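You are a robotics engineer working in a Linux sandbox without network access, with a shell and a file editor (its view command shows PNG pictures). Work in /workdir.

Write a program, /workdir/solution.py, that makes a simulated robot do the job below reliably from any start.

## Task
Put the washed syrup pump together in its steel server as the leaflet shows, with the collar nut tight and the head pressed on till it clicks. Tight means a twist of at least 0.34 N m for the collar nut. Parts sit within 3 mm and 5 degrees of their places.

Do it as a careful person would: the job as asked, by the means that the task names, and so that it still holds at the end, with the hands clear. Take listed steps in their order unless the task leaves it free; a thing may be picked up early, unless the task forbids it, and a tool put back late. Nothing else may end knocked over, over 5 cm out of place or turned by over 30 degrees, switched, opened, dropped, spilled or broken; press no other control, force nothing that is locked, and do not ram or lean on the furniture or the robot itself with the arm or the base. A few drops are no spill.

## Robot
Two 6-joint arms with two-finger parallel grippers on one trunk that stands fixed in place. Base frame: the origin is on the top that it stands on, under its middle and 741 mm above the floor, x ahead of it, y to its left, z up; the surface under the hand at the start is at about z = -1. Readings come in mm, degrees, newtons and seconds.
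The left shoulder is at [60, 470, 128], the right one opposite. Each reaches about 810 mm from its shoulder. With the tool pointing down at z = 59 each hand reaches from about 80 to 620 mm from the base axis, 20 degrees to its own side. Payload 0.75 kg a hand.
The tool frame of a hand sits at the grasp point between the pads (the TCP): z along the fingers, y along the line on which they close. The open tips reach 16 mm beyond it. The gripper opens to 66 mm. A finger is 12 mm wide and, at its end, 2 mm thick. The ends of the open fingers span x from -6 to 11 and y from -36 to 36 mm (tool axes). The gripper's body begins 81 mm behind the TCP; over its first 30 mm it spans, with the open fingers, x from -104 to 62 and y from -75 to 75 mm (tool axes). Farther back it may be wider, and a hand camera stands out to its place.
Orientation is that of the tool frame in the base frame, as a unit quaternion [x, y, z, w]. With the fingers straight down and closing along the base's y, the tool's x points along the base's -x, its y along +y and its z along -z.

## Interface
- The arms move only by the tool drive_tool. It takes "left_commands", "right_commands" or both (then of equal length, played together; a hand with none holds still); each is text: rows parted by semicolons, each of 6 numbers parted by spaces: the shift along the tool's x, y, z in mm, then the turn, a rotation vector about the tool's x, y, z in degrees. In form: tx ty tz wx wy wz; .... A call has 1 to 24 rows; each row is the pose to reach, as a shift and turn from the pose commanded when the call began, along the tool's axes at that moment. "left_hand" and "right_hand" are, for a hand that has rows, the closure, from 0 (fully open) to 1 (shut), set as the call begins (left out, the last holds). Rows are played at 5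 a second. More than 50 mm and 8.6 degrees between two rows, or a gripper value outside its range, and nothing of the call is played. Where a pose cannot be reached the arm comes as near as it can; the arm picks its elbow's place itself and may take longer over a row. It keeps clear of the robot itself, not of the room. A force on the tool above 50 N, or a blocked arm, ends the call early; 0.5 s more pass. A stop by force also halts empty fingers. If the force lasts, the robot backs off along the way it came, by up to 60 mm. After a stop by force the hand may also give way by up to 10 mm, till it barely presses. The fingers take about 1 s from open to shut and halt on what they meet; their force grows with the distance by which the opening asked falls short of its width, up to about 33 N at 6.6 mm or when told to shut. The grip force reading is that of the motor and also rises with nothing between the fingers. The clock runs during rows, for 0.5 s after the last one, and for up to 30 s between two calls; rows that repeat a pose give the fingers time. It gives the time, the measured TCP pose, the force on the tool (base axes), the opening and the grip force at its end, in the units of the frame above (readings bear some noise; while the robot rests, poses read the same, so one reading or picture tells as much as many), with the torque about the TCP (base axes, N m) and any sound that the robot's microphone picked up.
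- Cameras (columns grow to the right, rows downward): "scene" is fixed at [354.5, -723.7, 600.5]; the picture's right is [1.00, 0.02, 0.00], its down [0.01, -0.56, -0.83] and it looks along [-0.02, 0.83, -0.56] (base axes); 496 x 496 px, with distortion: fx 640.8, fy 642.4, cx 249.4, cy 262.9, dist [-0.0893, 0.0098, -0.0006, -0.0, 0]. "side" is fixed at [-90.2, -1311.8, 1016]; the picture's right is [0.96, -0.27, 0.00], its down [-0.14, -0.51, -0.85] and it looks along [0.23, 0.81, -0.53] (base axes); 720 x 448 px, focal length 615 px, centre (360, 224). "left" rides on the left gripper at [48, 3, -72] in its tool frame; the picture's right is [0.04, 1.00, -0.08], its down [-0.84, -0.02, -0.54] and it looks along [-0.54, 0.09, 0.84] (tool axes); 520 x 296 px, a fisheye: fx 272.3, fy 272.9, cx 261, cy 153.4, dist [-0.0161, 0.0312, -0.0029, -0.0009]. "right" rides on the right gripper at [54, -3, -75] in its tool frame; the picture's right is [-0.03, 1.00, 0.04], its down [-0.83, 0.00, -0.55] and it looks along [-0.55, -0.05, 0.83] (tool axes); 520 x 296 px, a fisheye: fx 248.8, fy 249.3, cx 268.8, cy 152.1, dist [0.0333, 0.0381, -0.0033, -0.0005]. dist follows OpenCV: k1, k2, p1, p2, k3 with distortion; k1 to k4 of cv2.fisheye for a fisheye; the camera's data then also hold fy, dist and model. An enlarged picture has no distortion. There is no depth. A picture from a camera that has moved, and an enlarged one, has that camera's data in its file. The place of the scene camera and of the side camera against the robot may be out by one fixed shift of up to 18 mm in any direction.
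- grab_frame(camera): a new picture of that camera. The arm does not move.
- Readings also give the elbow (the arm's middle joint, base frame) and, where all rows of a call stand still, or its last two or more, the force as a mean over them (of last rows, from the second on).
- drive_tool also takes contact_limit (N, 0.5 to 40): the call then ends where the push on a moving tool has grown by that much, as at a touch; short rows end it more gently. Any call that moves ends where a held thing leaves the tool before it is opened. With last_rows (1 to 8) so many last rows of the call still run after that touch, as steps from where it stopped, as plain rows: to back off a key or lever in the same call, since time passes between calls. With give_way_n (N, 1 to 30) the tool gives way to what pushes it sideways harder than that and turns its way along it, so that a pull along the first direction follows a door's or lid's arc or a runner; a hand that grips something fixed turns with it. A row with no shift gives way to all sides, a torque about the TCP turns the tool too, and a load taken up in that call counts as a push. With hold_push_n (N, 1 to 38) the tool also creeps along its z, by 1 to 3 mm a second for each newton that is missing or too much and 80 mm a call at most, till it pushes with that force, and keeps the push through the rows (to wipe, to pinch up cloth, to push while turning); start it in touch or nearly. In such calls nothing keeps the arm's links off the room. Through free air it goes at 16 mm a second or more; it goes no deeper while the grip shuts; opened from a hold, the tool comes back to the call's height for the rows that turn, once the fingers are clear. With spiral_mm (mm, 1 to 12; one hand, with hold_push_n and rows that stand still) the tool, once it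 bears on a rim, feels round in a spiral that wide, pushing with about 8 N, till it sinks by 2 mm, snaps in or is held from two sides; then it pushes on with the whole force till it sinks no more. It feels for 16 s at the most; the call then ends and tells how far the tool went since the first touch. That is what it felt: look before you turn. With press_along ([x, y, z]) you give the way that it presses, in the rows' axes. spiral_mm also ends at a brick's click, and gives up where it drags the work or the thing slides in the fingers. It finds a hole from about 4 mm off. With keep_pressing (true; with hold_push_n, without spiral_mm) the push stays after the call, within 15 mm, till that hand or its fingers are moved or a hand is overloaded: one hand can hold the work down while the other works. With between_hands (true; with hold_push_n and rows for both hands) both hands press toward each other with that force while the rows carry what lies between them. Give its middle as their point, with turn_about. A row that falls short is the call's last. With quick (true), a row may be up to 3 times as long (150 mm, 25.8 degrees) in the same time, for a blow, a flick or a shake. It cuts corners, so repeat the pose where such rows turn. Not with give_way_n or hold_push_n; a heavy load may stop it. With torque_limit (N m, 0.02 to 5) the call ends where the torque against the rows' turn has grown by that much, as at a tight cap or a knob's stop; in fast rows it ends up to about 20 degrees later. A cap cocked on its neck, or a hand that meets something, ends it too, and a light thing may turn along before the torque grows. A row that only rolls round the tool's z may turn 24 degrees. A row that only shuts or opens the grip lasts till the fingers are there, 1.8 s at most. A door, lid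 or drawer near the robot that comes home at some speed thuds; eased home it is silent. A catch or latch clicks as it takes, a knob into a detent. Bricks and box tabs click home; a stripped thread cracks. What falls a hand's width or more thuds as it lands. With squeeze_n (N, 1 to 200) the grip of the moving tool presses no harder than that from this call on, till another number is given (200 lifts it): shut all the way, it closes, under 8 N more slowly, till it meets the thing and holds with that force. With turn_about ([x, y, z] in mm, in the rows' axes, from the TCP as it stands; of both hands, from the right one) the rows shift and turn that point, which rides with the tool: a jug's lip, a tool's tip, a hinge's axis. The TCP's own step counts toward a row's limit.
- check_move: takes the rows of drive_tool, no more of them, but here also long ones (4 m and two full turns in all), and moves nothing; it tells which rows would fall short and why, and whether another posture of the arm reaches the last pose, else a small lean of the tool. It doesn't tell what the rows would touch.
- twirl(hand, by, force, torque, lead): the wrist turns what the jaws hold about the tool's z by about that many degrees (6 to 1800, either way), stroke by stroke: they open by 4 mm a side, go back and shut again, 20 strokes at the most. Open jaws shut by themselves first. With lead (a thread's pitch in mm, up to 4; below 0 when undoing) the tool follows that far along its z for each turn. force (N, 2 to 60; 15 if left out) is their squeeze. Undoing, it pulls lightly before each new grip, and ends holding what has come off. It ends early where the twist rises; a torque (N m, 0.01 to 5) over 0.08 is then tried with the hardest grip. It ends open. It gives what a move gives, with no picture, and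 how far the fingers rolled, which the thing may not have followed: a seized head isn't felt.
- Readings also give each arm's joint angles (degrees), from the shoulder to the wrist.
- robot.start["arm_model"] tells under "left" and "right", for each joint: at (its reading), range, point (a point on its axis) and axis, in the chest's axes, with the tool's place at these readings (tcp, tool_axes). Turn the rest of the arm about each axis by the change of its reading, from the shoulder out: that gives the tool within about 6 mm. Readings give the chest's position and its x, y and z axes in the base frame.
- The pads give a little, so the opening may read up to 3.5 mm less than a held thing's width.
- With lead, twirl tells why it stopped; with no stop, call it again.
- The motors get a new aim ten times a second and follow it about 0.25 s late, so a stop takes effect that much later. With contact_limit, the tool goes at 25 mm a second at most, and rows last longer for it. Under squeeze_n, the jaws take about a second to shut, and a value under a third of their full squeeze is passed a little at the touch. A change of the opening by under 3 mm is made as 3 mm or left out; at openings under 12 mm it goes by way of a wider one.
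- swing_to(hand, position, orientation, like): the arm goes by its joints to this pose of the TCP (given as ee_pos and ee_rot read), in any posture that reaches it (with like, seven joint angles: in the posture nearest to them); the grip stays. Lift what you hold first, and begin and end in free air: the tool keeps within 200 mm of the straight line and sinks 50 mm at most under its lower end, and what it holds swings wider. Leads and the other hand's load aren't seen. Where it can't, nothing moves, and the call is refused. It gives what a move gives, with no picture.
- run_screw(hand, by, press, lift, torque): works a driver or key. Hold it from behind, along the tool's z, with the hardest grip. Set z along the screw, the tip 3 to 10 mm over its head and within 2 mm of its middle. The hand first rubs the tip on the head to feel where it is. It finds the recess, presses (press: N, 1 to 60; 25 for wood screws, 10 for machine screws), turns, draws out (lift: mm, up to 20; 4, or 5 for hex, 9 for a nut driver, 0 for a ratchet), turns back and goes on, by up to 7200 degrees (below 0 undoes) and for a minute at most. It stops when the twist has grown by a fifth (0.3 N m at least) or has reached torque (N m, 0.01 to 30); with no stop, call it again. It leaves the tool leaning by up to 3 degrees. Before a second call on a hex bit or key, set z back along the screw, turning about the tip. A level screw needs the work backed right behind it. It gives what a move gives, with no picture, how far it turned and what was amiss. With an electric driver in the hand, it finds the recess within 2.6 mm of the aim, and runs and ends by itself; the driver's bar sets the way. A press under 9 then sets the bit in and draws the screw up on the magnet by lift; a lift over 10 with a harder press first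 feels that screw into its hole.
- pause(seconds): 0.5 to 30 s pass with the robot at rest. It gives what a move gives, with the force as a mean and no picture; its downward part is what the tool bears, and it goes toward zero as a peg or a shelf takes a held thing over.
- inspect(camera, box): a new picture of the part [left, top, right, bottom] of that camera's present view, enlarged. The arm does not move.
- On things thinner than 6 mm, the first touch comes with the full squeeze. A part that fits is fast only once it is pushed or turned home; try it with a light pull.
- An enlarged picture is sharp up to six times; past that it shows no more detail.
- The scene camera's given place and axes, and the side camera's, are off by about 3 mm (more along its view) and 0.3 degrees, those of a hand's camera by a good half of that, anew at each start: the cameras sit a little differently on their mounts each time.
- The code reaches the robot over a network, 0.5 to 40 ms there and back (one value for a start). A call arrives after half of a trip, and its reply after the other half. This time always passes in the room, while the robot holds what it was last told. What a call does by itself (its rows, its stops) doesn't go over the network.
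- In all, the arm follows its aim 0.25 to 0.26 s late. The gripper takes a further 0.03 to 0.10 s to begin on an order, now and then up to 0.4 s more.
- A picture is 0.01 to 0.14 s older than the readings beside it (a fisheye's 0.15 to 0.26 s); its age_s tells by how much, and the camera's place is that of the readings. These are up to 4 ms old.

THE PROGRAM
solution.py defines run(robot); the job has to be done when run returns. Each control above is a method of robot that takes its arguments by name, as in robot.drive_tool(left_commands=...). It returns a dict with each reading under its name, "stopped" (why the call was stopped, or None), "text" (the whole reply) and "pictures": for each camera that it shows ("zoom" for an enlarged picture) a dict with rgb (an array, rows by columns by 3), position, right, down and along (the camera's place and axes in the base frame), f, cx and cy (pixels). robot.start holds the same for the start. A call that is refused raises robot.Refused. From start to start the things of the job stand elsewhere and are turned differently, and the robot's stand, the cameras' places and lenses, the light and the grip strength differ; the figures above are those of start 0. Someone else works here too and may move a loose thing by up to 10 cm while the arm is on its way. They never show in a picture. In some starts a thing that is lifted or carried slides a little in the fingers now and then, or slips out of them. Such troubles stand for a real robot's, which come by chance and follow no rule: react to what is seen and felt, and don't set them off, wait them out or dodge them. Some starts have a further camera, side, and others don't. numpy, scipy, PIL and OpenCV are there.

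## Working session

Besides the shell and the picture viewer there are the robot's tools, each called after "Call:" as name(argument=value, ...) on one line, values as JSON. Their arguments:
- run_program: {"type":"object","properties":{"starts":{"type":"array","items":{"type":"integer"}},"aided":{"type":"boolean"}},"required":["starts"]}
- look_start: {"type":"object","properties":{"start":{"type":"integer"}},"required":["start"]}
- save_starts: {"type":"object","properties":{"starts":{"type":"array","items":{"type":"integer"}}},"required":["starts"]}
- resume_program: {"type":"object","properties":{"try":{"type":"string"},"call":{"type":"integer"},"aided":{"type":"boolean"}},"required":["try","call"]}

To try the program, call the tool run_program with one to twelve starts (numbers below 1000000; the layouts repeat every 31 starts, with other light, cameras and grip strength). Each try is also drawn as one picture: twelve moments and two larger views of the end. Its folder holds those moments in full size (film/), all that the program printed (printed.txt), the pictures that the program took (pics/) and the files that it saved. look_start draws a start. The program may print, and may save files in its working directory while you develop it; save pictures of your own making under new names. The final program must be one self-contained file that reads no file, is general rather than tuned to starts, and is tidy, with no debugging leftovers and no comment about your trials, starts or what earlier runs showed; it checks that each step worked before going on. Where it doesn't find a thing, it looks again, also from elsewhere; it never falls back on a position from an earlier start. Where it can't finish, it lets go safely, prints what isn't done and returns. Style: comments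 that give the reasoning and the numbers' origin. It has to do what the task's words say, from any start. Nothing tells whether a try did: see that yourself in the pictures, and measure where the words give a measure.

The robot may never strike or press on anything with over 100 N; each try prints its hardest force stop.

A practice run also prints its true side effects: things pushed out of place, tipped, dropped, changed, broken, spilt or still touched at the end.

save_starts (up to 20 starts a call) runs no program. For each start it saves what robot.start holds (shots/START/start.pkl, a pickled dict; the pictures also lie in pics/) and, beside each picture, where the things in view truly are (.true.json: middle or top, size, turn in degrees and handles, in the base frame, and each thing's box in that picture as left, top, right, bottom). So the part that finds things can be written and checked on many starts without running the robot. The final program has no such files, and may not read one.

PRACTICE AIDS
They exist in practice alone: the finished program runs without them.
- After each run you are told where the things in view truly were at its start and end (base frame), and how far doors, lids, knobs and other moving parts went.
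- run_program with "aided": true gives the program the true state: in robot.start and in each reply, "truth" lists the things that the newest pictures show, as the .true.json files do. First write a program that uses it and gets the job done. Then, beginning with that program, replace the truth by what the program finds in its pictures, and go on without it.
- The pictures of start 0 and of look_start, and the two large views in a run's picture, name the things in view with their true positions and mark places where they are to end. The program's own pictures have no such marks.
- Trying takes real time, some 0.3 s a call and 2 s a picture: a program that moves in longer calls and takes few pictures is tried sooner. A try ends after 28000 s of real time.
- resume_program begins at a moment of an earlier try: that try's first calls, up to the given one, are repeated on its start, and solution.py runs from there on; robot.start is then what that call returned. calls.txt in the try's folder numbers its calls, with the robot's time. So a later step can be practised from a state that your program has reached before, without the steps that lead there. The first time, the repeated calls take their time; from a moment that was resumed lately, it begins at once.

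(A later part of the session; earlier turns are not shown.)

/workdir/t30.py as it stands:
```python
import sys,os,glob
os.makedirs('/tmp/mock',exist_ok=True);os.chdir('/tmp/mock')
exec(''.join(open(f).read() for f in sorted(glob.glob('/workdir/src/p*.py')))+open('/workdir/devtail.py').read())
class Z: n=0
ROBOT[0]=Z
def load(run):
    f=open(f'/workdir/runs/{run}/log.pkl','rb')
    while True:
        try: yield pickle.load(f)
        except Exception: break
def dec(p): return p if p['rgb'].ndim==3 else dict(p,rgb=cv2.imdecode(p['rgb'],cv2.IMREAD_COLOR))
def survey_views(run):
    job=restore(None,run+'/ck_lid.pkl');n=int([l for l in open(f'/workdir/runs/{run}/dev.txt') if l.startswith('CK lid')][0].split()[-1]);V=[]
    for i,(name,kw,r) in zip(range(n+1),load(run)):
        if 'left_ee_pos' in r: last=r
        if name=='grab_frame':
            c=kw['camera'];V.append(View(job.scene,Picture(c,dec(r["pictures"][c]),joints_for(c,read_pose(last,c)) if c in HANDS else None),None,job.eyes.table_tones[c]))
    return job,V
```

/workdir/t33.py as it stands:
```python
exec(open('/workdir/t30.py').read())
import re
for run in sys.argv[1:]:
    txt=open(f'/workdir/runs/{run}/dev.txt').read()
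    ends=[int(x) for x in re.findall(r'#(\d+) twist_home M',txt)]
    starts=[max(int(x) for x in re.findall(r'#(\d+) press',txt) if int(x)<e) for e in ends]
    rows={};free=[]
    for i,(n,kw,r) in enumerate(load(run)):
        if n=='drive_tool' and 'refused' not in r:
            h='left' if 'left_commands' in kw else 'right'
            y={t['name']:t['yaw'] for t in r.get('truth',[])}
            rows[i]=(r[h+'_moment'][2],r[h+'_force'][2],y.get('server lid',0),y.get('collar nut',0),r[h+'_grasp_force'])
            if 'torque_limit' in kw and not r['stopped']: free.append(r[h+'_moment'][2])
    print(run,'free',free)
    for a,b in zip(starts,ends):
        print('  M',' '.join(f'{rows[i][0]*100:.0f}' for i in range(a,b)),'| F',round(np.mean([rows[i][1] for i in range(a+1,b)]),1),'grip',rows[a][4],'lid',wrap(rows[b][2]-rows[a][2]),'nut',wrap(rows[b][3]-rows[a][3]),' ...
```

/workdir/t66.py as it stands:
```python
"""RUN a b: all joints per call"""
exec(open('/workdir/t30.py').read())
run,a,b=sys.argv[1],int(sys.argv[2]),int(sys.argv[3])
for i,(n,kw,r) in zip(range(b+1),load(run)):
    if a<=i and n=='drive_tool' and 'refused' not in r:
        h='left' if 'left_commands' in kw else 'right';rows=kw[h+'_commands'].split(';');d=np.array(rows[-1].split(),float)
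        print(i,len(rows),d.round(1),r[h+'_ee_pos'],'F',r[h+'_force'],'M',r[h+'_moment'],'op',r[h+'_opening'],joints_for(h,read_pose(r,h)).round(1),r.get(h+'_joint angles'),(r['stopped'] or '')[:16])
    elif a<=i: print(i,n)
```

```bash
cd /workdir && awk '/^#/{n=substr($1,2)+0; if(n>=480&&n<=850)print} /TROUBLE/{print}' runs/048_start230/dev.txt | cut -c1-150; python3 t66.py 048_start230 690 760 | sed 's/\] \[[-0-9., ]*\] *$/]/' | cut -c1-190
```

```text
#484 regrip_nut z 25.3 off [-0.19  0.13] tilt 0.5 yaw -42.1 server 55.1 open 51.2 
#487 stroke left [ 18.   5. -48.  45.] 
#500 regrip_nut z 24.8 off [0.   0.34] tilt 0.6 yaw -42.1 server 55.1 open 51.0 
#503 stroke left [ 16.   5. -55.  52.] 
#515 regrip_nut z 24.3 off [0.07 0.24] tilt 0.5 yaw -42.1 server 55.1 open 51.5 
#519 stroke left [ 16.   5. -55.  52.] 
#526 regrip_nut z 23.7 off [-0.09  0.26] tilt 0.5 yaw -42.1 server 55.1 open 52.6 
#530 stroke left [ 15.   5. -48.  60.] 
#543 regrip_nut z 23.1 off [-0.07  0.51] tilt 0.4 yaw -42.1 server 55.1 open 52.9 
#547 stroke left [ 15.   5. -48.  60.] 
#560 regrip_nut z 22.6 off [-0.08  0.75] tilt 0.4 yaw -42.1 server 55.1 open 52.9 
#564 stroke left [ 14.   5. -55.  68.] 
#577 regrip_nut z 22.0 off [0.26 1.45] tilt 0.4 yaw -42.1 server 55.1 open 52.9 
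#582 stroke left [ 12.   5. -48.  90.] 
#590 regrip_nut z 21.3 off [-0.03  1.  ] tilt 0.4 yaw -42.1 server 55.1 open 51.0 
#591 heard None stopped stopped in row 3 (left hand): the torque grew by the amount asked; the commanded pose is now the measured one
#604 regrip_nut z 21.1 off [-0.04  0.34] tilt 0.3 yaw -42.1 server 55.1 open 52.4 
#622 press firm True miss [ 0.57 -0.19  3.07 -0.26 -0.06  0.22] F [5.9, -6.8, 17.2] 
#630 twist_home M [0.05, 0.3, -0.01] 
#630 stroke left [ 12.   5. -48.  90.] 
#637 regrip_nut z 20.8 off [-0.19  0.26] tilt 0.4 yaw -42.1 server 55.1 open 52.9 
#643 stroke left [ 12.   5. -48.  90.] 
#654 regrip_nut z 20.4 off [-0.05  0.59] tilt 0.4 yaw -42.1 server 55.1 open 52.6 
#667 regrip_nut z 19.6 off [0.28 0.24] tilt 0.3 yaw -42.1 server 55.1 open 52.4 
#671 press firm True miss [ 0.59 -0.71  3.62 -0.22 -0.54 -0.02] F [4.1, -5.0, 15.1] 
#697 twist_home M [-0.11, -0.12, 0.06] 
#697 stroke left [  7.   0. -48.  90.] 
#711 regrip_nut z 19.4 off [-0.93 -0.76] tilt 0.3 yaw -42.1 server 55.1 open 52.6 
#712 heard None stopped stopped in row 3 (left hand): the torque grew by the amount asked; the commanded pose is now the measured one
#725 regrip_nut z 19.6 off [-0.39  0.3 ] tilt 0.4 yaw -42.1 server 55.1 open 52.9 
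#742 press firm True miss [ 0.42 -0.79  3.38 -0.27 -0.19 -0.03] F [3.0, -5.5, 17.3] 
#766 twist_home M [-0.12, -0.08, 0.02] 
#772 seat nut  cpu15
#777 overview  
#778 measure nut True z 19.1 off [-0.48  0.34] tilt 0.2 yaw -42.3 
#778 check_seat nut z 19.2 off [0. 0.] tilt 0.0 yaw 0.0 seated True TRUE [([443.0, 48.0, 112.0], 66.0, 0, [101.0, 123.0])] 
#778 direct ring ('right', -55, 38, 0) 
#797 take ring right open 27.7 lean/twist [38.7 54.5] mid [ 5.16  0.08 12.01] 
#797 fetch ring  
#803 check_mouth ring off [-13.13   0.87  16.67] tilt 0.5 lean 38.6 mid [ 5.06  0.06 12.25] 
#806 check_mouth ring off [-1.18  0.56  4.34] tilt 0.2 lean 38.6 mid [ 5.07  0.07 12.2 ] 
#812 check_mouth ring off [ 0.18 -0.8   3.49] tilt 0.4 lean 38.6 mid [ 5.09  0.07 12.17] 
#821 check_mouth ring off [ 0.15 -0.13  2.82] tilt 0.8 lean 38.7 mid [ 5.1   0.07 12.16] 
#825 press firm False miss [ 0.28 -0.89 -2.33  0.05 -0.04 -0.2 ] F [-3.0, -3.4, -0.4] 
#826 check_mouth ring off [-0.93 -0.27 -8.46] tilt 0.0 lean 38.6 mid [ 5.13  0.08 12.08] 
#826 enter ring  
#837 press firm False miss [-0.63 -0.33 -0.94 -0.1   0.02  0.12] F [0.4, 1.6, 1.3] 
#840 seat ring  
#846 overview  
#847 measure ring True z 22.5 off [0.72 0.4 ] tilt 0.3 yaw -16.5 
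#847 check_seat ring z 22.4 off [0. 0.] tilt 0.0 yaw 0.0 seated True TRUE [([444.0, 49.0, 130.0], 2.0, 0, [123.0, 136.0])] 
#847 direct outlet ball ('left', -1, 15, 0) 
690 3 [ 0.1 -0.1  0.5  0.1 -0.   1.5] [441.0, 47.2, 120.9] F [5.5, -4.0, 26.1] M [0.04, 0.26, 0.39] op 51.8 [-47.   39.7  50.9  -2.7  80.4   0.2]
691 3 [ 0.1 -0.1  0.7  0.1 -0.   1.5] [441.0, 46.8, 120.7] F [0.4, 0.6, 23.5] M [-0.21, 0.09, 0.45] op 51.8 [-47.   39.4  51.4  -2.8  79.8   1.7]
692 3 [ 0.2 -0.1  1.4  0.1 -0.   1.5] [440.8, 46.7, 120.6] F [-0.5, 1.4, 24.4] M [0.08, -0.16, 0.44] op 51.8 [-47.   39.4  51.4  -3.1  79.8   3.6]
693 3 [ 0.1 -0.1  1.1  0.1 -0.   1.5] [440.8, 46.5, 120.5] F [3.5, -2.2, 29.2] M [0.09, 0.07, 0.44] op 51.5 [-47.   39.4  51.5  -3.1  79.7   4.7]
694 3 [ 0.  -0.1 -0.1  0.1 -0.   1.5] [440.8, 46.4, 120.5] F [-1.4, 1.8, 24.8] M [0.06, -0.18, 0.43] op 51.5 [-46.8  39.4  51.5  -3.5  79.6   6.7]
695 3 [ 0.1 -0.1  1.   0.1 -0.   1.5] [440.9, 46.2, 120.5] F [-2.5, 2.9, 25.0] M [-0.27, 0.04, 0.41] op 51.5 [-46.8  39.1  52.1  -3.8  79.    8.2]
696 3 [ 0.1 -0.1  1.   0.1 -0.   1.5] [440.7, 46.1, 120.5] F [-0.6, 2.0, 25.6] M [-0.17, 0.16, 0.42] op 51.5 [-46.7  39.2  51.9  -3.9  79.3   9.6]
697 3 [-12.4   0.3 -50.   -1.1  -5.7  -1.8] [440.4, 46.4, 122.3] F [-5.8, 6.4, -5.2] M [-0.11, -0.12, 0.06] op 51.5 [-46.8  39.   51.9  -3.8  79.4   9.5]
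698 2 [ 0.1 -0.2 -1.8 -0.2 -0.   0. ] [440.4, 46.3, 122.4] F [2.0, -1.9, -2.2] M [0.05, 0.11, 0.01] op 51.5 [-46.8  39.   51.8  -3.8  79.4   9.5]
699 5 [0. 0. 0. 0. 0. 0.] [440.6, 46.2, 122.4] F [4.6, -5.3, 1.3] M [0.07, 0.12, -0.02] op 65.5 [-46.8  39.1  51.7  -3.7  79.5   9.4]
700 5 [ 8.  -0.4  7.8  0.1 10.9  0.1] [437.1, 52.3, 122.6] F [-6.8, 7.9, -3.1] M [-0.14, -0.06, 0.0] op 65.5 [-47.2  49.3  32.3  -2.   98.6   8.7]
701 17 [   2.8    5.9  -21.4    2.    -1.4 -105.3] [438.6, 54.7, 125.4] F [-1.6, 1.9, -3.4] M [-0.09, -0.1, -0.03] op 65.8 [-46.8  49.   32.4  -2.4  98.8 -95.9]
702 inspect
703 4 [ 0.6 -5.7 -0.6  1.6  0.2 -0.9] [443.2, 50.2, 125.5] F [9.0, -9.4, 2.9] M [0.1, 0.09, 0.0] op 65.5 [-46.8  48.8  32.7  -2.4  96.7 -97. ]
704 4 [ 0.4  1.2  2.  -0.4  0.1  0.6] [442.6, 51.2, 124.5] F [-0.5, 1.1, -1.7] M [-0.07, -0.14, -0.02] op 65.5 [-46.6  48.5  33.4  -2.7  96.5 -96.5]
705 4 [-0.3  0.3 20.1 -3.4 -0.1  1.2] [443.6, 50.6, 122.6] F [-4.3, 5.1, -1.1] M [-0.04, -0.01, 0.02] op 65.5 [-46.6  52.5  26.1  -2.8 101.5 -95.5]
706 4 [ 0.4  2.  -0.  -0.6  0.1 -0.7] [443.2, 51.0, 122.6] F [-4.1, 4.3, -0.8] M [-0.1, -0.12, 0.0] op 65.5 [-46.6  52.6  25.8  -2.7 101.8 -95.7]
707 4 [ 0.3  0.  -0.  -0.   0.1  0. ] [442.4, 51.5, 118.3] F [1.3, -0.8, 0.1] M [0.05, 0.04, -0.01] op 65.5 [-46.7  52.6  26.8  -2.7 101.4 -95.8]
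708 4 [ 0.6 -2.4 -5.8  1.1  0.1 -0.2] [443.4, 49.3, 123.9] F [4.1, -3.9, 1.8] M [0.12, 0.09, -0.02] op 65.5 [-46.7  53.4  24.1  -2.9 102.6 -96.4]
709 4 [-0.3  2.6 -0.  -0.7 -0.1  1. ] [440.8, 52.0, 116.7] F [-4.2, 5.0, -2.9] M [-0.1, -0.08, 0.01] op 65.5 [-46.6  53.1  26.1  -3.1 102.3 -95.5]
710 4 [-0.4 -0.8 -1.3  0.3 -0.1 -0.9] [442.3, 51.2, 122.4] F [-6.5, 5.0, -2.6] M [-0.11, -0.12, 0.02] op 65.5 [-46.6  53.4  24.5  -2.8 102.9 -96.2]
711 5 [0. 0. 0. 0. 0. 0.] [442.0, 51.3, 123.8] F [-7.9, 7.9, -5.2] M [-0.16, -0.11, -0.02] op 52.6 [-46.6  52.8  25.4  -2.9 102.4 -96.3]
712 10 [ 2.5 -0.6 13.7 -1.4 -0.1 31.7] [440.8, 51.7, 116.3] F [-6.4, 7.3, -5.8] M [-0.12, -0.13, -0.03] op 52.6 [-46.7  52.7  27.1  -2.9 101.6 -88.7] [46.7, 52.9, 0.0, 26.8, 2.8, 101.7, 88.6
713 2 [0. 0. 0. 0. 0. 0.] [440.8, 51.7, 116.5] F [-8.5, 7.7, -5.1] M [-0.1, -0.11, -0.03] op 52.6 [-46.7  52.7  27.   -2.9 101.6 -88.7]
714 5 [0. 0. 0. 0. 0. 0.] [441.2, 51.5, 120.4] F [-7.3, 7.7, -3.0] M [-0.1, -0.13, 0.0] op 65.8 [-46.7  52.9  25.9  -2.9 102.3 -89. ]
715 11 [ 1.6 -3.   6.4 -1.5 -0.7 63.1] [443.0, 49.2, 113.0] F [0.3, 0.0, 0.8] M [0.04, 0.1, -0.02] op 65.8 [-47.2  57.4  18.3  -1.4 106.2 -26.7]
716 inspect
717 4 [  1.2  -2.3 -16.8   1.2  -1.1   0.4] [442.4, 46.9, 125.3] F [-2.1, 1.8, -1.0] M [-0.1, -0.1, -0.01] op 65.8 [-47.2  56.7  17.4  -2.1 106.5 -26.6]
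718 4 [-0.3 -0.   3.9 -0.1  0.3  0.3] [442.2, 46.1, 125.6] F [-3.2, 3.4, 0.0] M [-0.15, -0.11, 0.02] op 65.8 [-47.2  57.3  16.2  -2.2 107.  -26.4]
719 4 [ 0.3  1.  -1.5 -0.2 -0.   0.1] [440.9, 47.4, 114.0] F [4.3, -3.2, 0.7] M [0.1, 0.09, 0.03] op 65.8 [-47.3  57.4  18.3  -2.1 106.3 -26.3]
720 4 [ 1.1  1.  -2.6 -0.2  0.1  0.2] [441.5, 48.2, 113.2] F [4.8, -3.3, 0.2] M [-0.02, -0.02, -0.02] op 65.8 [-47.3  57.4  18.4  -1.7 106.3 -26. ]
721 4 [ 0.7  0.2 -4.5  0.1 -0.2 -0.9] [441.0, 49.1, 121.6] F [0.9, -1.2, 0.4] M [0.03, -0.02, -0.03] op 65.8 [-47.3  57.1  17.4  -1.7 107.2 -26.4]
722 4 [ 0.4 -0.8  0.1  0.2  0.1  0.1] [440.6, 48.7, 121.6] F [2.3, -2.0, 0.5] M [-0.01, 0.04, -0.01] op 65.8 [-47.3  57.1  17.3  -1.7 107.2 -26.5]
723 4 [-0.4 -0.3 -1.3  0.1 -0.2  0.8] [439.7, 48.4, 119.1] F [-1.4, 2.0, -2.1] M [-0.12, -0.04, 0.01] op 65.8 [-47.3  57.   17.9  -2.1 107.  -26.2]
724 4 [-0.8  0.3 -1.6 -0.  -0.4  0.2] [440.8, 49.0, 120.6] F [3.9, -4.5, 0.0] M [0.1, 0.11, 0.01] op 65.8 [-47.3  57.5  16.7  -1.7 107.6 -25.8]
725 5 [0. 0. 0. 0. 0. 0.] [440.3, 48.7, 120.6] F [-2.0, 2.0, 0.1] M [-0.13, -0.08, 0.03] op 52.9 [-47.4  57.3  17.1  -1.7 107.4 -25.7]
726 2 [0.2 0.2 3.5 0.  0.  0. ] [439.7, 49.0, 120.3] F [5.2, -6.8, 4.3] M [0.44, 0.1, 0.0] op 52.9 [-47.4  54.6  22.4  -1.6 104.4 -25.7]
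727 2 [-1.1 -0.5  2.8 -0.1  0.2 -0. ] [440.7, 47.8, 127.1] F [-6.2, 5.9, -5.4] M [-0.1, -0.09, -0.01] op 52.9 [-47.4  54.4  21.5  -1.6 104.5 -25.7]
728 2 [ 1.1  0.7  3.5 -0.3  0.6 -0.1] [439.9, 49.0, 124.0] F [-5.6, 6.1, -4.4] M [-0.11, -0.08, -0.01] op 52.9 [-47.4  55.4  20.2  -1.6 105.7 -25.7]
729 2 [ 0.4  0.3  3.5 -0.1  0.2 -0. ] [439.9, 48.7, 120.1] F [3.7, -5.9, 8.7] M [0.52, 0.06, 0.05] op 52.9 [-47.4  55.   21.8  -1.6 104.6 -25.6]
730 2 [-0.8 -0.4  1.  -0.1  0.2 -0.1] [440.1, 48.1, 120.8] F [-4.5, 4.3, -3.0] M [-0.11, -0.22, 0.02] op 52.9 [-47.4  57.1  17.5  -1.9 107.1 -25.6]
731 2 [ 0.5  0.6  3.5 -0.1  0.  -0.1] [439.7, 48.2, 120.2] F [4.4, -6.2, 10.5] M [0.8, -0.03, 0.0] op 52.9 [-47.4  55.9  19.9  -1.8 105.8 -25.7]
732 2 [-0.9 -0.1  1.  -0.1  0.1 -0. ] [439.6, 48.3, 120.2] F [-1.1, -0.1, 7.8] M [0.6, -0.24, 0.04] op 52.9 [-47.4  55.8  20.2  -1.8 105.6 -25.7]
733 2 [-0.2  0.2  1.1 -0.1  0.1 -0. ] [439.7, 48.3, 120.2] F [4.1, -5.5, 11.0] M [0.85, -0.04, 0.05] op 52.9 [-47.4  55.2  21.3  -1.8 104.9 -25.8]
734 2 [-0.8 -0.1  1.  -0.1  0.1  0. ] [440.8, 47.8, 120.2] F [-3.2, 3.8, 0.5] M [-0.15, -0.15, -0.01] op 52.9 [-47.4  56.9  17.9  -1.7 106.6 -25.7]
735 2 [ 0.7  0.6  3.5 -0.1  0.1 -0. ] [440.6, 48.0, 120.1] F [2.2, -3.8, 12.5] M [0.76, 0.1, -0.02] op 52.9 [-47.4  56.5  18.8  -1.7 106.2 -25.7]
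736 2 [-0.1 -0.   1.  -0.1  0.1 -0. ] [440.7, 47.8, 120.1] F [-5.3, 6.4, 3.4] M [-0.45, 0.1, 0.03] op 52.9 [-47.4  56.8  18.2  -1.7 106.5 -25.7]
737 2 [ 0.9  0.7  3.3 -0.1  0.1 -0. ] [440.3, 48.1, 119.9] F [4.4, -7.5, 15.6] M [0.39, 0.2, 0.02] op 52.9 [-47.4  54.   23.8  -1.5 103.1 -25.6]
738 2 [-0.6 -0.3  1.  -0.1  0.4 -0.1] [440.7, 47.8, 120.1] F [-5.4, 4.5, 6.0] M [-0.41, -0.06, 0.04] op 52.9 [-47.4  56.8  18.2  -1.7 106.5 -25.7]
739 2 [ 0.9  0.6  2.1 -0.1  0.1 -0. ] [440.4, 48.1, 119.9] F [4.9, -8.2, 15.9] M [0.51, 0.07, -0.01] op 52.9 [-47.4  54.6  22.6  -1.7 103.9 -25.6]
740 2 [-0.7 -0.4  1.  -0.2  0.3 -0.1] [440.5, 48.1, 119.9] F [-5.5, 6.1, 8.2] M [-0.27, -0.11, 0.02] op 52.9 [-47.4  55.8  20.2  -1.7 105.4 -25.7]
741 2 [ 0.9  0.6  1.1 -0.1  0.2 -0. ] [440.8, 47.8, 120.0] F [3.3, -3.9, 14.7] M [-0.36, 0.37, 0.04] op 52.9 [-47.4  56.8  18.1  -1.7 106.5 -25.7]
742 2 [-0.1  0.1  1.  -0.1  0.1 -0. ] [440.7, 47.9, 120.0] F [3.0, -5.5, 17.3] M [0.02, 0.3, 0.01] op 52.9 [-47.4  56.6  18.5  -1.7 106.3 -25.7]
743 3 [ 0.  -0.1 -1.  -0.  -0.   1.5] [440.8, 48.0, 120.0] F [-2.7, 3.1, 8.7] M [-0.79, 0.13, 0.22] op 52.9 [-47.4  57.   17.8  -1.6 106.7 -25.4]
744 3 [ 0.  -0.1  1.1 -0.  -0.   1.5] [440.9, 47.9, 120.1] F [1.1, -2.4, 15.2] M [0.03, 0.16, 0.36] op 52.9 [-47.4  58.   15.8  -1.7 107.9 -24.4]
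745 3 [ 0.  -0.1 -0.1 -0.  -0.   1.5] [440.8, 48.3, 119.9] F [2.3, -4.7, 15.7] M [0.22, 0.08, 0.32] op 52.9 [-47.3  57.   17.9  -1.8 106.7 -22.5]
746 3 [ 0.  -0.1  0.6 -0.  -0.   1.5] [440.7, 48.4, 120.0] F [2.6, -3.2, 17.0] M [0.18, 0.1, 0.33] op 52.9 [-47.4  56.4  19.   -1.7 106.2 -21.3]
747 3 [ 0.  -0.1  1.  -0.  -0.   1.5] [440.6, 48.8, 119.8] F [-5.8, 3.9, 11.6] M [0.1, -0.24, 0.32] op 52.9 [-47.4  55.   21.8  -1.6 104.5 -19.5]
748 3 [-0.  -0.1  2.5 -0.  -0.   1.5] [440.9, 48.7, 119.8] F [2.2, -3.4, 18.4] M [-0.08, 0.24, 0.33] op 52.9 [-47.3  55.4  21.1  -1.6 104.9 -18.3]
749 3 [-0.  -0.1  2.1 -0.  -0.   1.5] [441.4, 48.3, 119.6] F [3.9, -6.8, 19.8] M [0.36, 0.1, 0.34] op 52.9 [-47.4  54.2  23.4  -1.3 103.2 -16.5]
750 3 [-0.  -0.1  2.3 -0.  -0.   1.5] [441.4, 48.4, 119.6] F [3.8, -4.0, 21.0] M [0.16, 0.16, 0.39] op 52.9 [-47.4  54.2  23.5  -1.3 103.2 -15.5]
751 3 [-0.  -0.1  2.  -0.  -0.   1.5] [441.6, 48.2, 119.5] F [2.5, -4.0, 22.1] M [0.26, 0.08, 0.38] op 52.9 [-47.4  53.3  25.2  -1.3 101.9 -14. ]
752 3 [-0.  -0.1  1.7 -0.  -0.   1.5] [441.9, 48.3, 119.2] F [-5.5, 6.2, 15.9] M [-0.17, -0.04, 0.33] op 52.9 [-47.4  53.6  24.6  -1.4 102.3 -12.5]
753 3 [-0.  -0.1  2.5 -0.  -0.   1.5] [442.1, 48.1, 119.1] F [3.3, -4.1, 26.1] M [0.04, 0.26, 0.4] op 52.9 [-47.4  52.7  26.4  -1.3 101.  -11. ]
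754 3 [ 0.  -0.1  0.7 -0.  -0.   1.5] [442.3, 48.0, 119.0] F [5.0, -6.0, 25.3] M [0.06, 0.16, 0.4] op 52.9 [-47.4  52.   27.8  -1.2 100.   -9.7]
755 3 [ 0.  -0.1  0.9 -0.  -0.   1.5] [442.4, 48.1, 118.9] F [5.0, -5.7, 25.5] M [-0.07, 0.29, 0.4] op 52.9 [-47.5  51.9  27.9  -1.   99.9  -8. ]
756 3 [ 0.  -0.1  0.9 -0.  -0.   1.5] [442.3, 48.2, 118.8] F [-6.1, 7.0, 18.3] M [-0.34, -0.04, 0.34] op 52.9 [-47.4  52.3  27.2  -1.1 100.4  -6.5]
757 3 [-0.  -0.1  2.5 -0.  -0.   1.5] [442.5, 47.7, 118.9] F [4.4, -7.2, 28.7] M [0.15, 0.16, 0.49] op 52.9 [-47.5  51.3  29.1  -1.1  98.9  -5.2]
758 3 [ 0.  -0.1  0.1 -0.  -0.   1.5] [442.5, 47.7, 118.7] F [4.7, -5.2, 26.2] M [0.03, 0.15, 0.42] op 52.9 [-47.4  51.3  29.1  -1.1  98.9  -3.6]
759 3 [ 0.  -0.1  0.7 -0.  -0.   1.5] [442.4, 47.9, 118.5] F [-5.4, 6.3, 17.8] M [-0.41, 0.14, 0.4] op 52.9 [-47.5  51.   29.8  -1.1  98.5  -1.8]
760 3 [-0.  -0.1  2.5 -0.  -0.   1.5] [442.6, 47.9, 118.2] F [4.7, -5.7, 29.5] M [0.07, 0.26, 0.4] op 52.9 [-47.4  50.5  30.7  -1.1  97.8  -0.7]
```

```bash
cd /workdir; python3 - <<'E'
exec(open('/workdir/t30.py').read())
for run,a,b in (('048_start230',668,698),('048_start230',742,767)):
  for i,(n,kw,r) in enumerate(load(run)):
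    if a<=i<=b and n=='drive_tool':
        h='left' if 'left_commands' in kw else 'right'
        T={t['name']:t for t in r.get('truth',[])}
        if i==a: print(T.get('collar nut'))
        f=lambda k:(T[k]['centre'],T[k]['yaw'],T[k]['tilt']) if k in T else None
        print(i,r[h+'_moment'][2],r[h+'_force'],f('server lid'),f('collar nut'))
E
```

```text
{'name': 'collar nut', 'centre': [438.0, 53.0, 112.0], 'size': [54.0, 54.0, 22.0], 'yaw': 130.0, 'tilt': 0, 'foot_top_z': [101.0, 123.0]}
668 0.04 [3.3, -3.9, 12.3] ([438.0, 53.0, 96.0], -176.0, 0) ([438.0, 53.0, 112.0], 130.0, 0)
669 -0.04 [-7.6, 8.9, 0.5] ([439.0, 53.0, 96.0], -176.0, 0) ([439.0, 53.0, 112.0], 130.0, 0)
670 0.06 [5.4, -6.0, 13.6] ([439.0, 53.0, 96.0], -176.0, 0) ([439.0, 53.0, 112.0], 130.0, 0)
671 0.01 [4.1, -5.0, 15.1] ([439.0, 53.0, 96.0], -176.0, 0) ([439.0, 53.0, 112.0], 130.0, 0)
672 0.27 [4.4, -4.1, 13.0] ([439.0, 52.0, 96.0], -177.0, 0) ([439.0, 52.0, 112.0], 130.0, 0)
673 0.26 [-1.5, 1.1, 7.3] ([439.0, 53.0, 96.0], -178.0, 0) ([439.0, 53.0, 112.0], 128.0, 0)
674 0.34 [4.5, -6.5, 14.7] ([439.0, 52.0, 96.0], -180.0, 0) ([439.0, 52.0, 112.0], 127.0, 0)
675 0.33 [0.3, 0.3, 10.4] ([439.0, 52.0, 96.0], 179.0, 0) ([439.0, 52.0, 112.0], 126.0, 0)
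676 0.28 [3.6, -4.3, 15.1] ([439.0, 51.0, 96.0], 178.0, 0) ([439.0, 51.0, 112.0], 124.0, 0)
677 0.32 [4.1, -5.6, 15.9] ([440.0, 51.0, 96.0], 177.0, 0) ([440.0, 51.0, 112.0], 123.0, 0)
678 0.32 [-3.5, 3.8, 12.5] ([440.0, 51.0, 96.0], 175.0, 0) ([440.0, 51.0, 112.0], 122.0, 0)
679 0.42 [3.7, -4.8, 19.4] ([440.0, 51.0, 96.0], 174.0, 0) ([440.0, 51.0, 112.0], 121.0, 0)
680 0.33 [0.7, -0.7, 18.2] ([440.0, 51.0, 96.0], 173.0, 0) ([440.0, 51.0, 112.0], 119.0, 0)
681 0.32 [3.8, -2.3, 19.8] ([440.0, 50.0, 96.0], 172.0, 0) ([440.0, 50.0, 112.0], 118.0, 0)
682 0.38 [3.4, -4.0, 22.0] ([440.0, 50.0, 96.0], 170.0, 0) ([440.0, 50.0, 112.0], 117.0, 0)
683 0.34 [-0.3, 1.6, 19.7] ([440.0, 50.0, 96.0], 169.0, 0) ([440.0, 50.0, 112.0], 116.0, 0)
684 0.37 [4.0, -3.2, 24.6] ([441.0, 49.0, 96.0], 168.0, 0) ([441.0, 49.0, 112.0], 114.0, 0)
685 0.38 [3.4, -3.5, 24.5] ([441.0, 48.0, 96.0], 167.0, 0) ([441.0, 48.0, 112.0], 113.0, 0)
686 0.36 [2.2, -0.8, 21.1] ([441.0, 48.0, 96.0], 166.0, 0) ([441.0, 48.0, 112.0], 112.0, 0)
687 0.44 [1.2, -0.9, 23.7] ([441.0, 48.0, 96.0], 165.0, 0) ([441.0, 48.0, 112.0], 111.0, 0)
688 0.35 [2.8, -3.2, 23.5] ([441.0, 48.0, 96.0], 163.0, 0) ([441.0, 48.0, 112.0], 110.0, 0)
689 0.36 [4.1, -3.9, 26.8] ([441.0, 47.0, 96.0], 162.0, 0) ([441.0, 47.0, 112.0], 108.0, 0)
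690 0.39 [5.5, -4.0, 26.1] ([441.0, 47.0, 96.0], 162.0, 0) ([441.0, 47.0, 112.0], 108.0, 0)
691 0.45 [0.4, 0.6, 23.5] ([442.0, 47.0, 96.0], 161.0, 0) ([442.0, 47.0, 112.0], 107.0, 0)
692 0.44 [-0.5, 1.4, 24.4] ([441.0, 47.0, 96.0], 159.0, 0) ([441.0, 47.0, 112.0], 105.0, 0)
693 0.44 [3.5, -2.2, 29.2] ([441.0, 47.0, 96.0], 158.0, 0) ([441.0, 47.0, 112.0], 104.0, 0)
694 0.43 [-1.4, 1.8, 24.8] ([441.0, 46.0, 96.0], 156.0, 0) ([441.0, 46.0, 112.0], 102.0, 0)
695 0.41 [-2.5, 2.9, 25.0] ([441.0, 46.0, 96.0], 155.0, 0) ([441.0, 46.0, 112.0], 101.0, 0)
696 0.42 [-0.6, 2.0, 25.6] ([441.0, 46.0, 96.0], 154.0, 0) ([441.0, 46.0, 112.0], 100.0, 0)
697 0.06 [-5.8, 6.4, -5.2] ([441.0, 46.0, 97.0], 154.0, 0) ([441.0, 46.0, 113.0], 100.0, 0)
698 0.01 [2.0, -1.9, -2.2] ([441.0, 46.0, 97.0], 154.0, 0) ([441.0, 46.0, 114.0], 100.0, 0)
{'name': 'collar nut', 'centre': [439.0, 48.0, 112.0], 'size': [54.0, 54.0, 22.0], 'yaw': 92.0, 'tilt': 0, 'foot_top_z': [101.0, 123.0]}
742 0.01 [3.0, -5.5, 17.3] ([439.0, 48.0, 96.0], 147.0, 0) ([439.0, 48.0, 112.0], 92.0, 0)
743 0.22 [-2.7, 3.1, 8.7] ([439.0, 48.0, 96.0], 147.0, 0) ([439.0, 48.0, 112.0], 92.0, 0)
744 0.36 [1.1, -2.4, 15.2] ([439.0, 49.0, 96.0], 146.0, 0) ([439.0, 49.0, 112.0], 91.0, 0)
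745 0.32 [2.3, -4.7, 15.7] ([439.0, 49.0, 96.0], 145.0, 0) ([439.0, 49.0, 112.0], 90.0, 0)
746 0.33 [2.6, -3.2, 17.0] ([440.0, 49.0, 96.0], 144.0, 0) ([440.0, 49.0, 112.0], 88.0, 0)
747 0.32 [-5.8, 3.9, 11.6] ([440.0, 49.0, 96.0], 143.0, 0) ([440.0, 49.0, 112.0], 87.0, 0)
748 0.33 [2.2, -3.4, 18.4] ([440.0, 49.0, 96.0], 142.0, 0) ([440.0, 49.0, 112.0], 86.0, 0)
749 0.34 [3.9, -6.8, 19.8] ([441.0, 49.0, 96.0], 140.0, 0) ([441.0, 49.0, 112.0], 84.0, 0)
750 0.39 [3.8, -4.0, 21.0] ([441.0, 49.0, 96.0], 139.0, 0) ([441.0, 49.0, 112.0], 83.0, 0)
751 0.38 [2.5, -4.0, 22.1] ([441.0, 49.0, 96.0], 138.0, 0) ([441.0, 49.0, 112.0], 81.0, 0)
752 0.33 [-5.5, 6.2, 15.9] ([442.0, 49.0, 96.0], 137.0, 0) ([442.0, 49.0, 112.0], 80.0, 0)
753 0.4 [3.3, -4.1, 26.1] ([442.0, 48.0, 96.0], 136.0, 0) ([442.0, 48.0, 112.0], 79.0, 0)
754 0.4 [5.0, -6.0, 25.3] ([442.0, 48.0, 96.0], 135.0, 0) ([442.0, 48.0, 112.0], 77.0, 0)
755 0.4 [5.0, -5.7, 25.5] ([442.0, 48.0, 96.0], 134.0, 0) ([442.0, 48.0, 112.0], 76.0, 0)
756 0.34 [-6.1, 7.0, 18.3] ([442.0, 49.0, 96.0], 132.0, 0) ([442.0, 49.0, 112.0], 74.0, 0)
757 0.49 [4.4, -7.2, 28.7] ([443.0, 48.0, 96.0], 131.0, 0) ([443.0, 48.0, 112.0], 73.0, 0)
758 0.42 [4.7, -5.2, 26.2] ([443.0, 48.0, 96.0], 130.0, 0) ([443.0, 48.0, 112.0], 72.0, 0)
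759 0.4 [-5.4, 6.3, 17.8] ([443.0, 48.0, 96.0], 128.0, 0) ([443.0, 48.0, 112.0], 70.0, 0)
760 0.4 [4.7, -5.7, 29.5] ([443.0, 48.0, 96.0], 128.0, 0) ([443.0, 48.0, 112.0], 69.0, 0)
761 0.4 [0.0, 1.6, 23.9] ([443.0, 48.0, 96.0], 126.0, 0) ([443.0, 48.0, 112.0], 68.0, 0)
762 0.38 [-6.6, 6.3, 19.9] ([443.0, 48.0, 96.0], 125.0, 0) ([443.0, 48.0, 112.0], 66.0, 0)
763 0.52 [-4.0, 4.1, 26.3] ([443.0, 48.0, 96.0], 124.0, 0) ([443.0, 48.0, 112.0], 65.0, 0)
764 0.51 [-4.0, 3.9, 24.8] ([443.0, 48.0, 96.0], 124.0, 0) ([443.0, 48.0, 112.0], 65.0, 0)
765 0.49 [2.8, -2.7, 27.1] ([443.0, 48.0, 96.0], 124.0, 0) ([443.0, 48.0, 112.0], 65.0, 0)
766 0.02 [-6.0, 7.3, -5.8] ([444.0, 47.0, 109.0], 124.0, 1) ([444.0, 48.0, 125.0], 65.0, 1)
767 0.02 [-5.4, 5.2, -6.2] ([445.0, 47.0, 117.0], 124.0, 2) ([445.0, 48.0, 133.0], 65.0, 2)
```

```bash
cd /workdir && python3 t33.py $(ls runs | grep -E '^04[1-8]') 2>&1 | python3 -c "
import sys,re,numpy as np
for l in sys.stdin:
    if 'free' in l:
        v=eval(l.split('free')[1]);print(l.split()[0],'easy',np.median(v) if v else None)
    else:
        m=[int(x) for x in l.split('|')[0].split()[1:]]
        if max(m)>18: print('     ',len(m),m[-6:],l.split('|')[1].strip())
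"
```

```text
041_start101 easy 0.04
      8 [24, 36, 45, 49, 61, 59] F 16.7 grip 32.3 lid -1.0 nut -2.0 rel 137.0
041_start102 easy 0.045
      6 [-6, 12, 34, 59, 53, 74] F 14.1 grip 32.9 lid -1.0 nut -3.0 rel 8.0
041_start104 easy 0.07
      23 [47, 25, 52, 51, 46, 65] F 20.6 grip 32.9 lid -16.0 nut -19.0 rel 63.0
041_start105 easy 0.05
      10 [17, 27, 56, 47, 49, 63] F 12.2 grip 33.2 lid -1.0 nut -1.0 rel -48.0
041_start65 easy 0.06
      18 [51, 55, 41, 49, 62, 61] F 19.7 grip 33.2 lid -18.0 nut -20.0 rel 170.0
041_start67 easy 0.04
      11 [39, 44, 33, 29, 27, 20] F 15.7 grip 31.9 lid -5.0 nut -6.0 rel -14.0
      10 [32, 39, 27, 24, 16, 8] F 15.2 grip 31.7 lid -4.0 nut -4.0 rel -15.0
      9 [41, 43, 43, 44, 47, 54] F 16.5 grip 30.9 lid -9.0 nut -9.0 rel -15.0
041_start94 easy 0.04
      12 [9, -6, -5, 14, 13, 9] F 14.4 grip 32.7 lid 0.0 nut 0.0 rel -124.0
      5 [7, 25, 56, 52, 51] F 13.4 grip 33.1 lid 0.0 nut 0.0 rel -128.0
041_start95 easy 0.09
      5 [8, 41, 47, 58, 57] F 12.1 grip 32.4 lid -1.0 nut -3.0 rel -142.0
041_start99 easy None
042_start101 easy 0.05
      5 [13, 38, 57, 50, 62] F 13.3 grip 32.9 lid 0.0 nut -2.0 rel -144.0
042_start105 easy 0.05
      6 [-9, 31, 33, 48, 52, 60] F 12.9 grip 32.5 lid -1.0 nut -2.0 rel -43.0
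042_start65 easy 0.06
      11 [41, 45, 39, 52, 47, 51] F 17.5 grip 33.0 lid -8.0 nut -9.0 rel 171.0
042_start72 easy 0.05
      6 [4, 33, 37, 48, 61, 56] F 15.6 grip 33.6 lid 0.0 nut -4.0 rel 128.0
042_start99 easy 0.06
      4 [-5, 35, 60, 61] F 14.5 grip 33.1 lid 0.0 nut -1.0 rel 139.0
043_start124 easy 0.06
      8 [48, 45, 30, 39, 65, 55] F 15.6 grip 32.9 lid -1.0 nut -1.0 rel 35.0
043_start128 easy 0.04
      4 [22, 52, 58, 57] F 14.9 grip 32.7 lid 0.0 nut 0.0 rel 156.0
043_start131 easy 0.09
      17 [47, 54, 42, 56, 39, 64] F 17.7 grip 32.7 lid -1.0 nut -10.0 rel -26.0
043_start134 easy 0.05
      6 [10, 35, 44, 57, 52, 64] F 12.7 grip 29.5 lid 0.0 nut -3.0 rel 121.0
043_start137 easy 0.07
      10 [42, 46, 36, 52, 52, 54] F 13.7 grip 32.8 lid -6.0 nut -12.0 rel -53.0
043_start138 easy 0.06
      8 [39, 12, 37, 53, 52, 46] F 13.7 grip 31.7 lid 0.0 nut 0.0 rel 0.0
043_start139 easy 0.06
      16 [53, 44, 40, 44, 52, 62] F 18.6 grip 32.6 lid -13.0 nut -20.0 rel -102.0
043_start141 easy 0.08
      5 [-7, 46, 49, 44, 64] F 13.8 grip 31.9 lid -4.0 nut -5.0 rel -163.0
043_start142 easy 0.06
      11 [23, 31, 38, 60, 51, 72] F 17.8 grip 32.2 lid 0.0 nut -1.0 rel -44.0
044_start156 easy None
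044_start157 easy None
044_start158 easy 0.07
      13 [-9, 8, 25, 41, 46, 38] F 14.4 grip 31.5 lid -1.0 nut -1.0 rel -179.0
      5 [-3, 18, 53, 51, 50] F 11.6 grip 31.5 lid -1.0 nut -1.0 rel 177.0
044_start160 easy 0.04
      4 [1, 38, 59, 58] F 15.2 grip 32.7 lid 0.0 nut -1.0 rel -100.0
044_start161 easy 0.06
      8 [42, 47, 34, 47, 69, 48] F 13.7 grip 33.7 lid -6.0 nut -6.0 rel 137.0
044_start163 easy 0.06
      15 [31, 35, 42, 36, 38, 38] F 17.3 grip 32.5 lid -2.0 nut -6.0 rel -156.0
      14 [41, 33, 32, 26, 12, 22] F 14.8 grip 33.1 lid -7.0 nut -8.0 rel -157.0
      15 [36, 39, 37, 57, 47, 48] F 18.4 grip 32.5 lid -6.0 nut -12.0 rel -163.0
044_start164 easy 0.07
      6 [-3, 18, 35, 56, 53, 78] F 12.4 grip 32.0 lid -2.0 nut -2.0 rel -7.0
044_start171 easy 0.06
      6 [9, 30, 42, 47, 53, 54] F 13.7 grip 32.7 lid 0.0 nut -4.0 rel 155.0
044_start174 easy 0.04
      10 [58, 47, 30, 47, 61, 57] F 14.5 grip 33.0 lid 0.0 nut -5.0 rel -34.0
045_start156 easy 0.06
      10 [44, 46, 40, 58, 54, 47] F 15.4 grip 32.6 lid -2.0 nut -7.0 rel -159.0
045_start157 easy 0.1
      7 [29, 33, 36, 56, 45, 57] F 16.7 grip 32.1 lid -1.0 nut -3.0 rel -94.0
045_start189 easy None
045_start190 easy 0.06
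      7 [31, 38, 40, 55, 54, 51] F 14.4 grip 33.1 lid -2.0 nut -4.0 rel 147.0
045_start193 easy 0.065
      26 [44, 37, 40, 36, 42, 24] F 19.1 grip 32.8 lid -32.0 nut -33.0 rel 33.0
      26 [34, 42, 35, 39, 37, 43] F 20.9 grip 32.9 lid -28.0 nut -34.0 rel 28.0
      25 [42, 42, 40, 46, 46, 51] F 21.4 grip 32.4 lid -31.0 nut -33.0 rel 26.0
045_start195 easy 0.05
      6 [2, 29, 44, 52, 56, 50] F 14.6 grip 32.7 lid 0.0 nut -4.0 rel 10.0
045_start196 easy None
045_start197 easy 0.06
      13 [43, 18, 31, -6, -1, -6] F 15.9 grip 33.0 lid 0.0 nut -5.0 rel -22.0
      4 [12, 48, 59, 58] F 9.3 grip 32.8 lid -1.0 nut -1.0 rel -23.0
045_start198 easy 0.06
      5 [-8, 24, 52, 65, 58] F 11.8 grip 29.9 lid -1.0 nut -1.0 rel -41.0
046_start189 easy None
047_start189 easy 0.05
      5 [4, 22, 46, 62, 58] F 13.8 grip 32.9 lid -1.0 nut -2.0 rel 171.0
047_start217 easy 0.05
      7 [27, 32, 44, 46, 57, 55] F 16.7 grip 32.7 lid 0.0 nut -5.0 rel 37.0
047_start224 easy 0.08
      4 [-3, 46, 60, 57] F 15.0 grip 33.1 lid -1.0 nut -1.0 rel 50.0
047_start226 easy 0.05
      21 [52, 43, 53, 45, 45, 43] F 20.0 grip 33.7 lid -14.0 nut -16.0 rel 14.0
      17 [45, 50, 44, 52, 53, 49] F 21.1 grip 33.2 lid -13.0 nut -14.0 rel 14.0
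047_start227 easy 0.05
      6 [1, 28, 44, 49, 54, 54] F 13.5 grip 33.0 lid 0.0 nut -4.0 rel 120.0
047_start230 easy 0.125
      26 [41, 46, 23, 49, 45, 53] F 19.3 grip 32.3 lid -32.0 nut -35.0 rel -54.0
      26 [45, 45, 46, 50, 52, 32] F 21.1 grip 32.5 lid -34.0 nut -36.0 rel -56.0
      26 [35, 47, 44, 46, 47, 46] F 20.3 grip 32.8 lid -34.0 nut -35.0 rel -56.0
      25 [51, 52, 47, 53, 53, 54] F 22.8 grip 33.1 lid -32.0 nut -32.0 rel -57.0
047_start231 easy 0.055
      5 [3, 32, 55, 49, 56] F 12.9 grip 31.7 lid 0.0 nut 0.0 rel 0.0
047_start233 easy 0.07
      8 [29, 36, 43, 53, 59, 59] F 12.0 grip 32.6 lid 0.0 nut -6.0 rel 126.0
047_start235 easy 0.07
      5 [10, 43, 48, 62, 61] F 12.3 grip 33.3 lid -1.0 nut -2.0 rel 36.0
048_start230 easy 0.06
      26 [45, 44, 44, 43, 41, 42] F 20.4 grip 32.8 lid -30.0 nut -30.0 rel -54.0
      24 [40, 40, 38, 52, 51, 49] F 21.1 grip 33.2 lid -23.0 nut -27.0 rel -59.0
048_start250 easy 0.11499999999999999
      9 [48, 58, 37, 53, 48, 61] F 16.8 grip 33.2 lid -6.0 nut -10.0 rel -103.0
048_start253 easy 0.03
      13 [-10, -6, 12, 14, 21, 39] F 18.4 grip 33.1 lid 0.0 nut -2.0 rel -106.0
      12 [50, 17, 16, 0, -6, -6] F 17.3 grip 33.0 lid 0.0 nut 0.0 rel -111.0
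      5 [8, 24, 45, 69, 57] F 12.6 grip 32.9 lid -1.0 nut -2.0 rel -113.0
048_start255 easy 0.065
      6 [19, 33, 40, 52, 48, 55] F 13.4 grip 33.3 lid 0.0 nut -4.0 rel 94.0
048_start256 easy 0.04
      6 [-9, 24, 44, 56, 52, 63] F 14.8 grip 33.1 lid -1.0 nut -3.0 rel 173.0
048_start259 easy 0.035
      5 [-3, 26, 47, 59, 62] F 13.8 grip 32.9 lid -1.0 nut -2.0 rel 50.0
048_start263 easy 0.05
      5 [8, 31, 51, 57, 57] F 15.3 grip 33.0 lid 0.0 nut -2.0 rel -101.0
048_start265 easy 0.03
      12 [43, 52, 34, 55, 52, 62] F 17.9 grip 32.0 lid -5.0 nut -8.0 rel -137.0
048_start267 easy 0.06
      9 [35, 40, 50, 56, 47, 59] F 16.7 grip 32.5 lid 0.0 nut -7.0 rel -48.0
```

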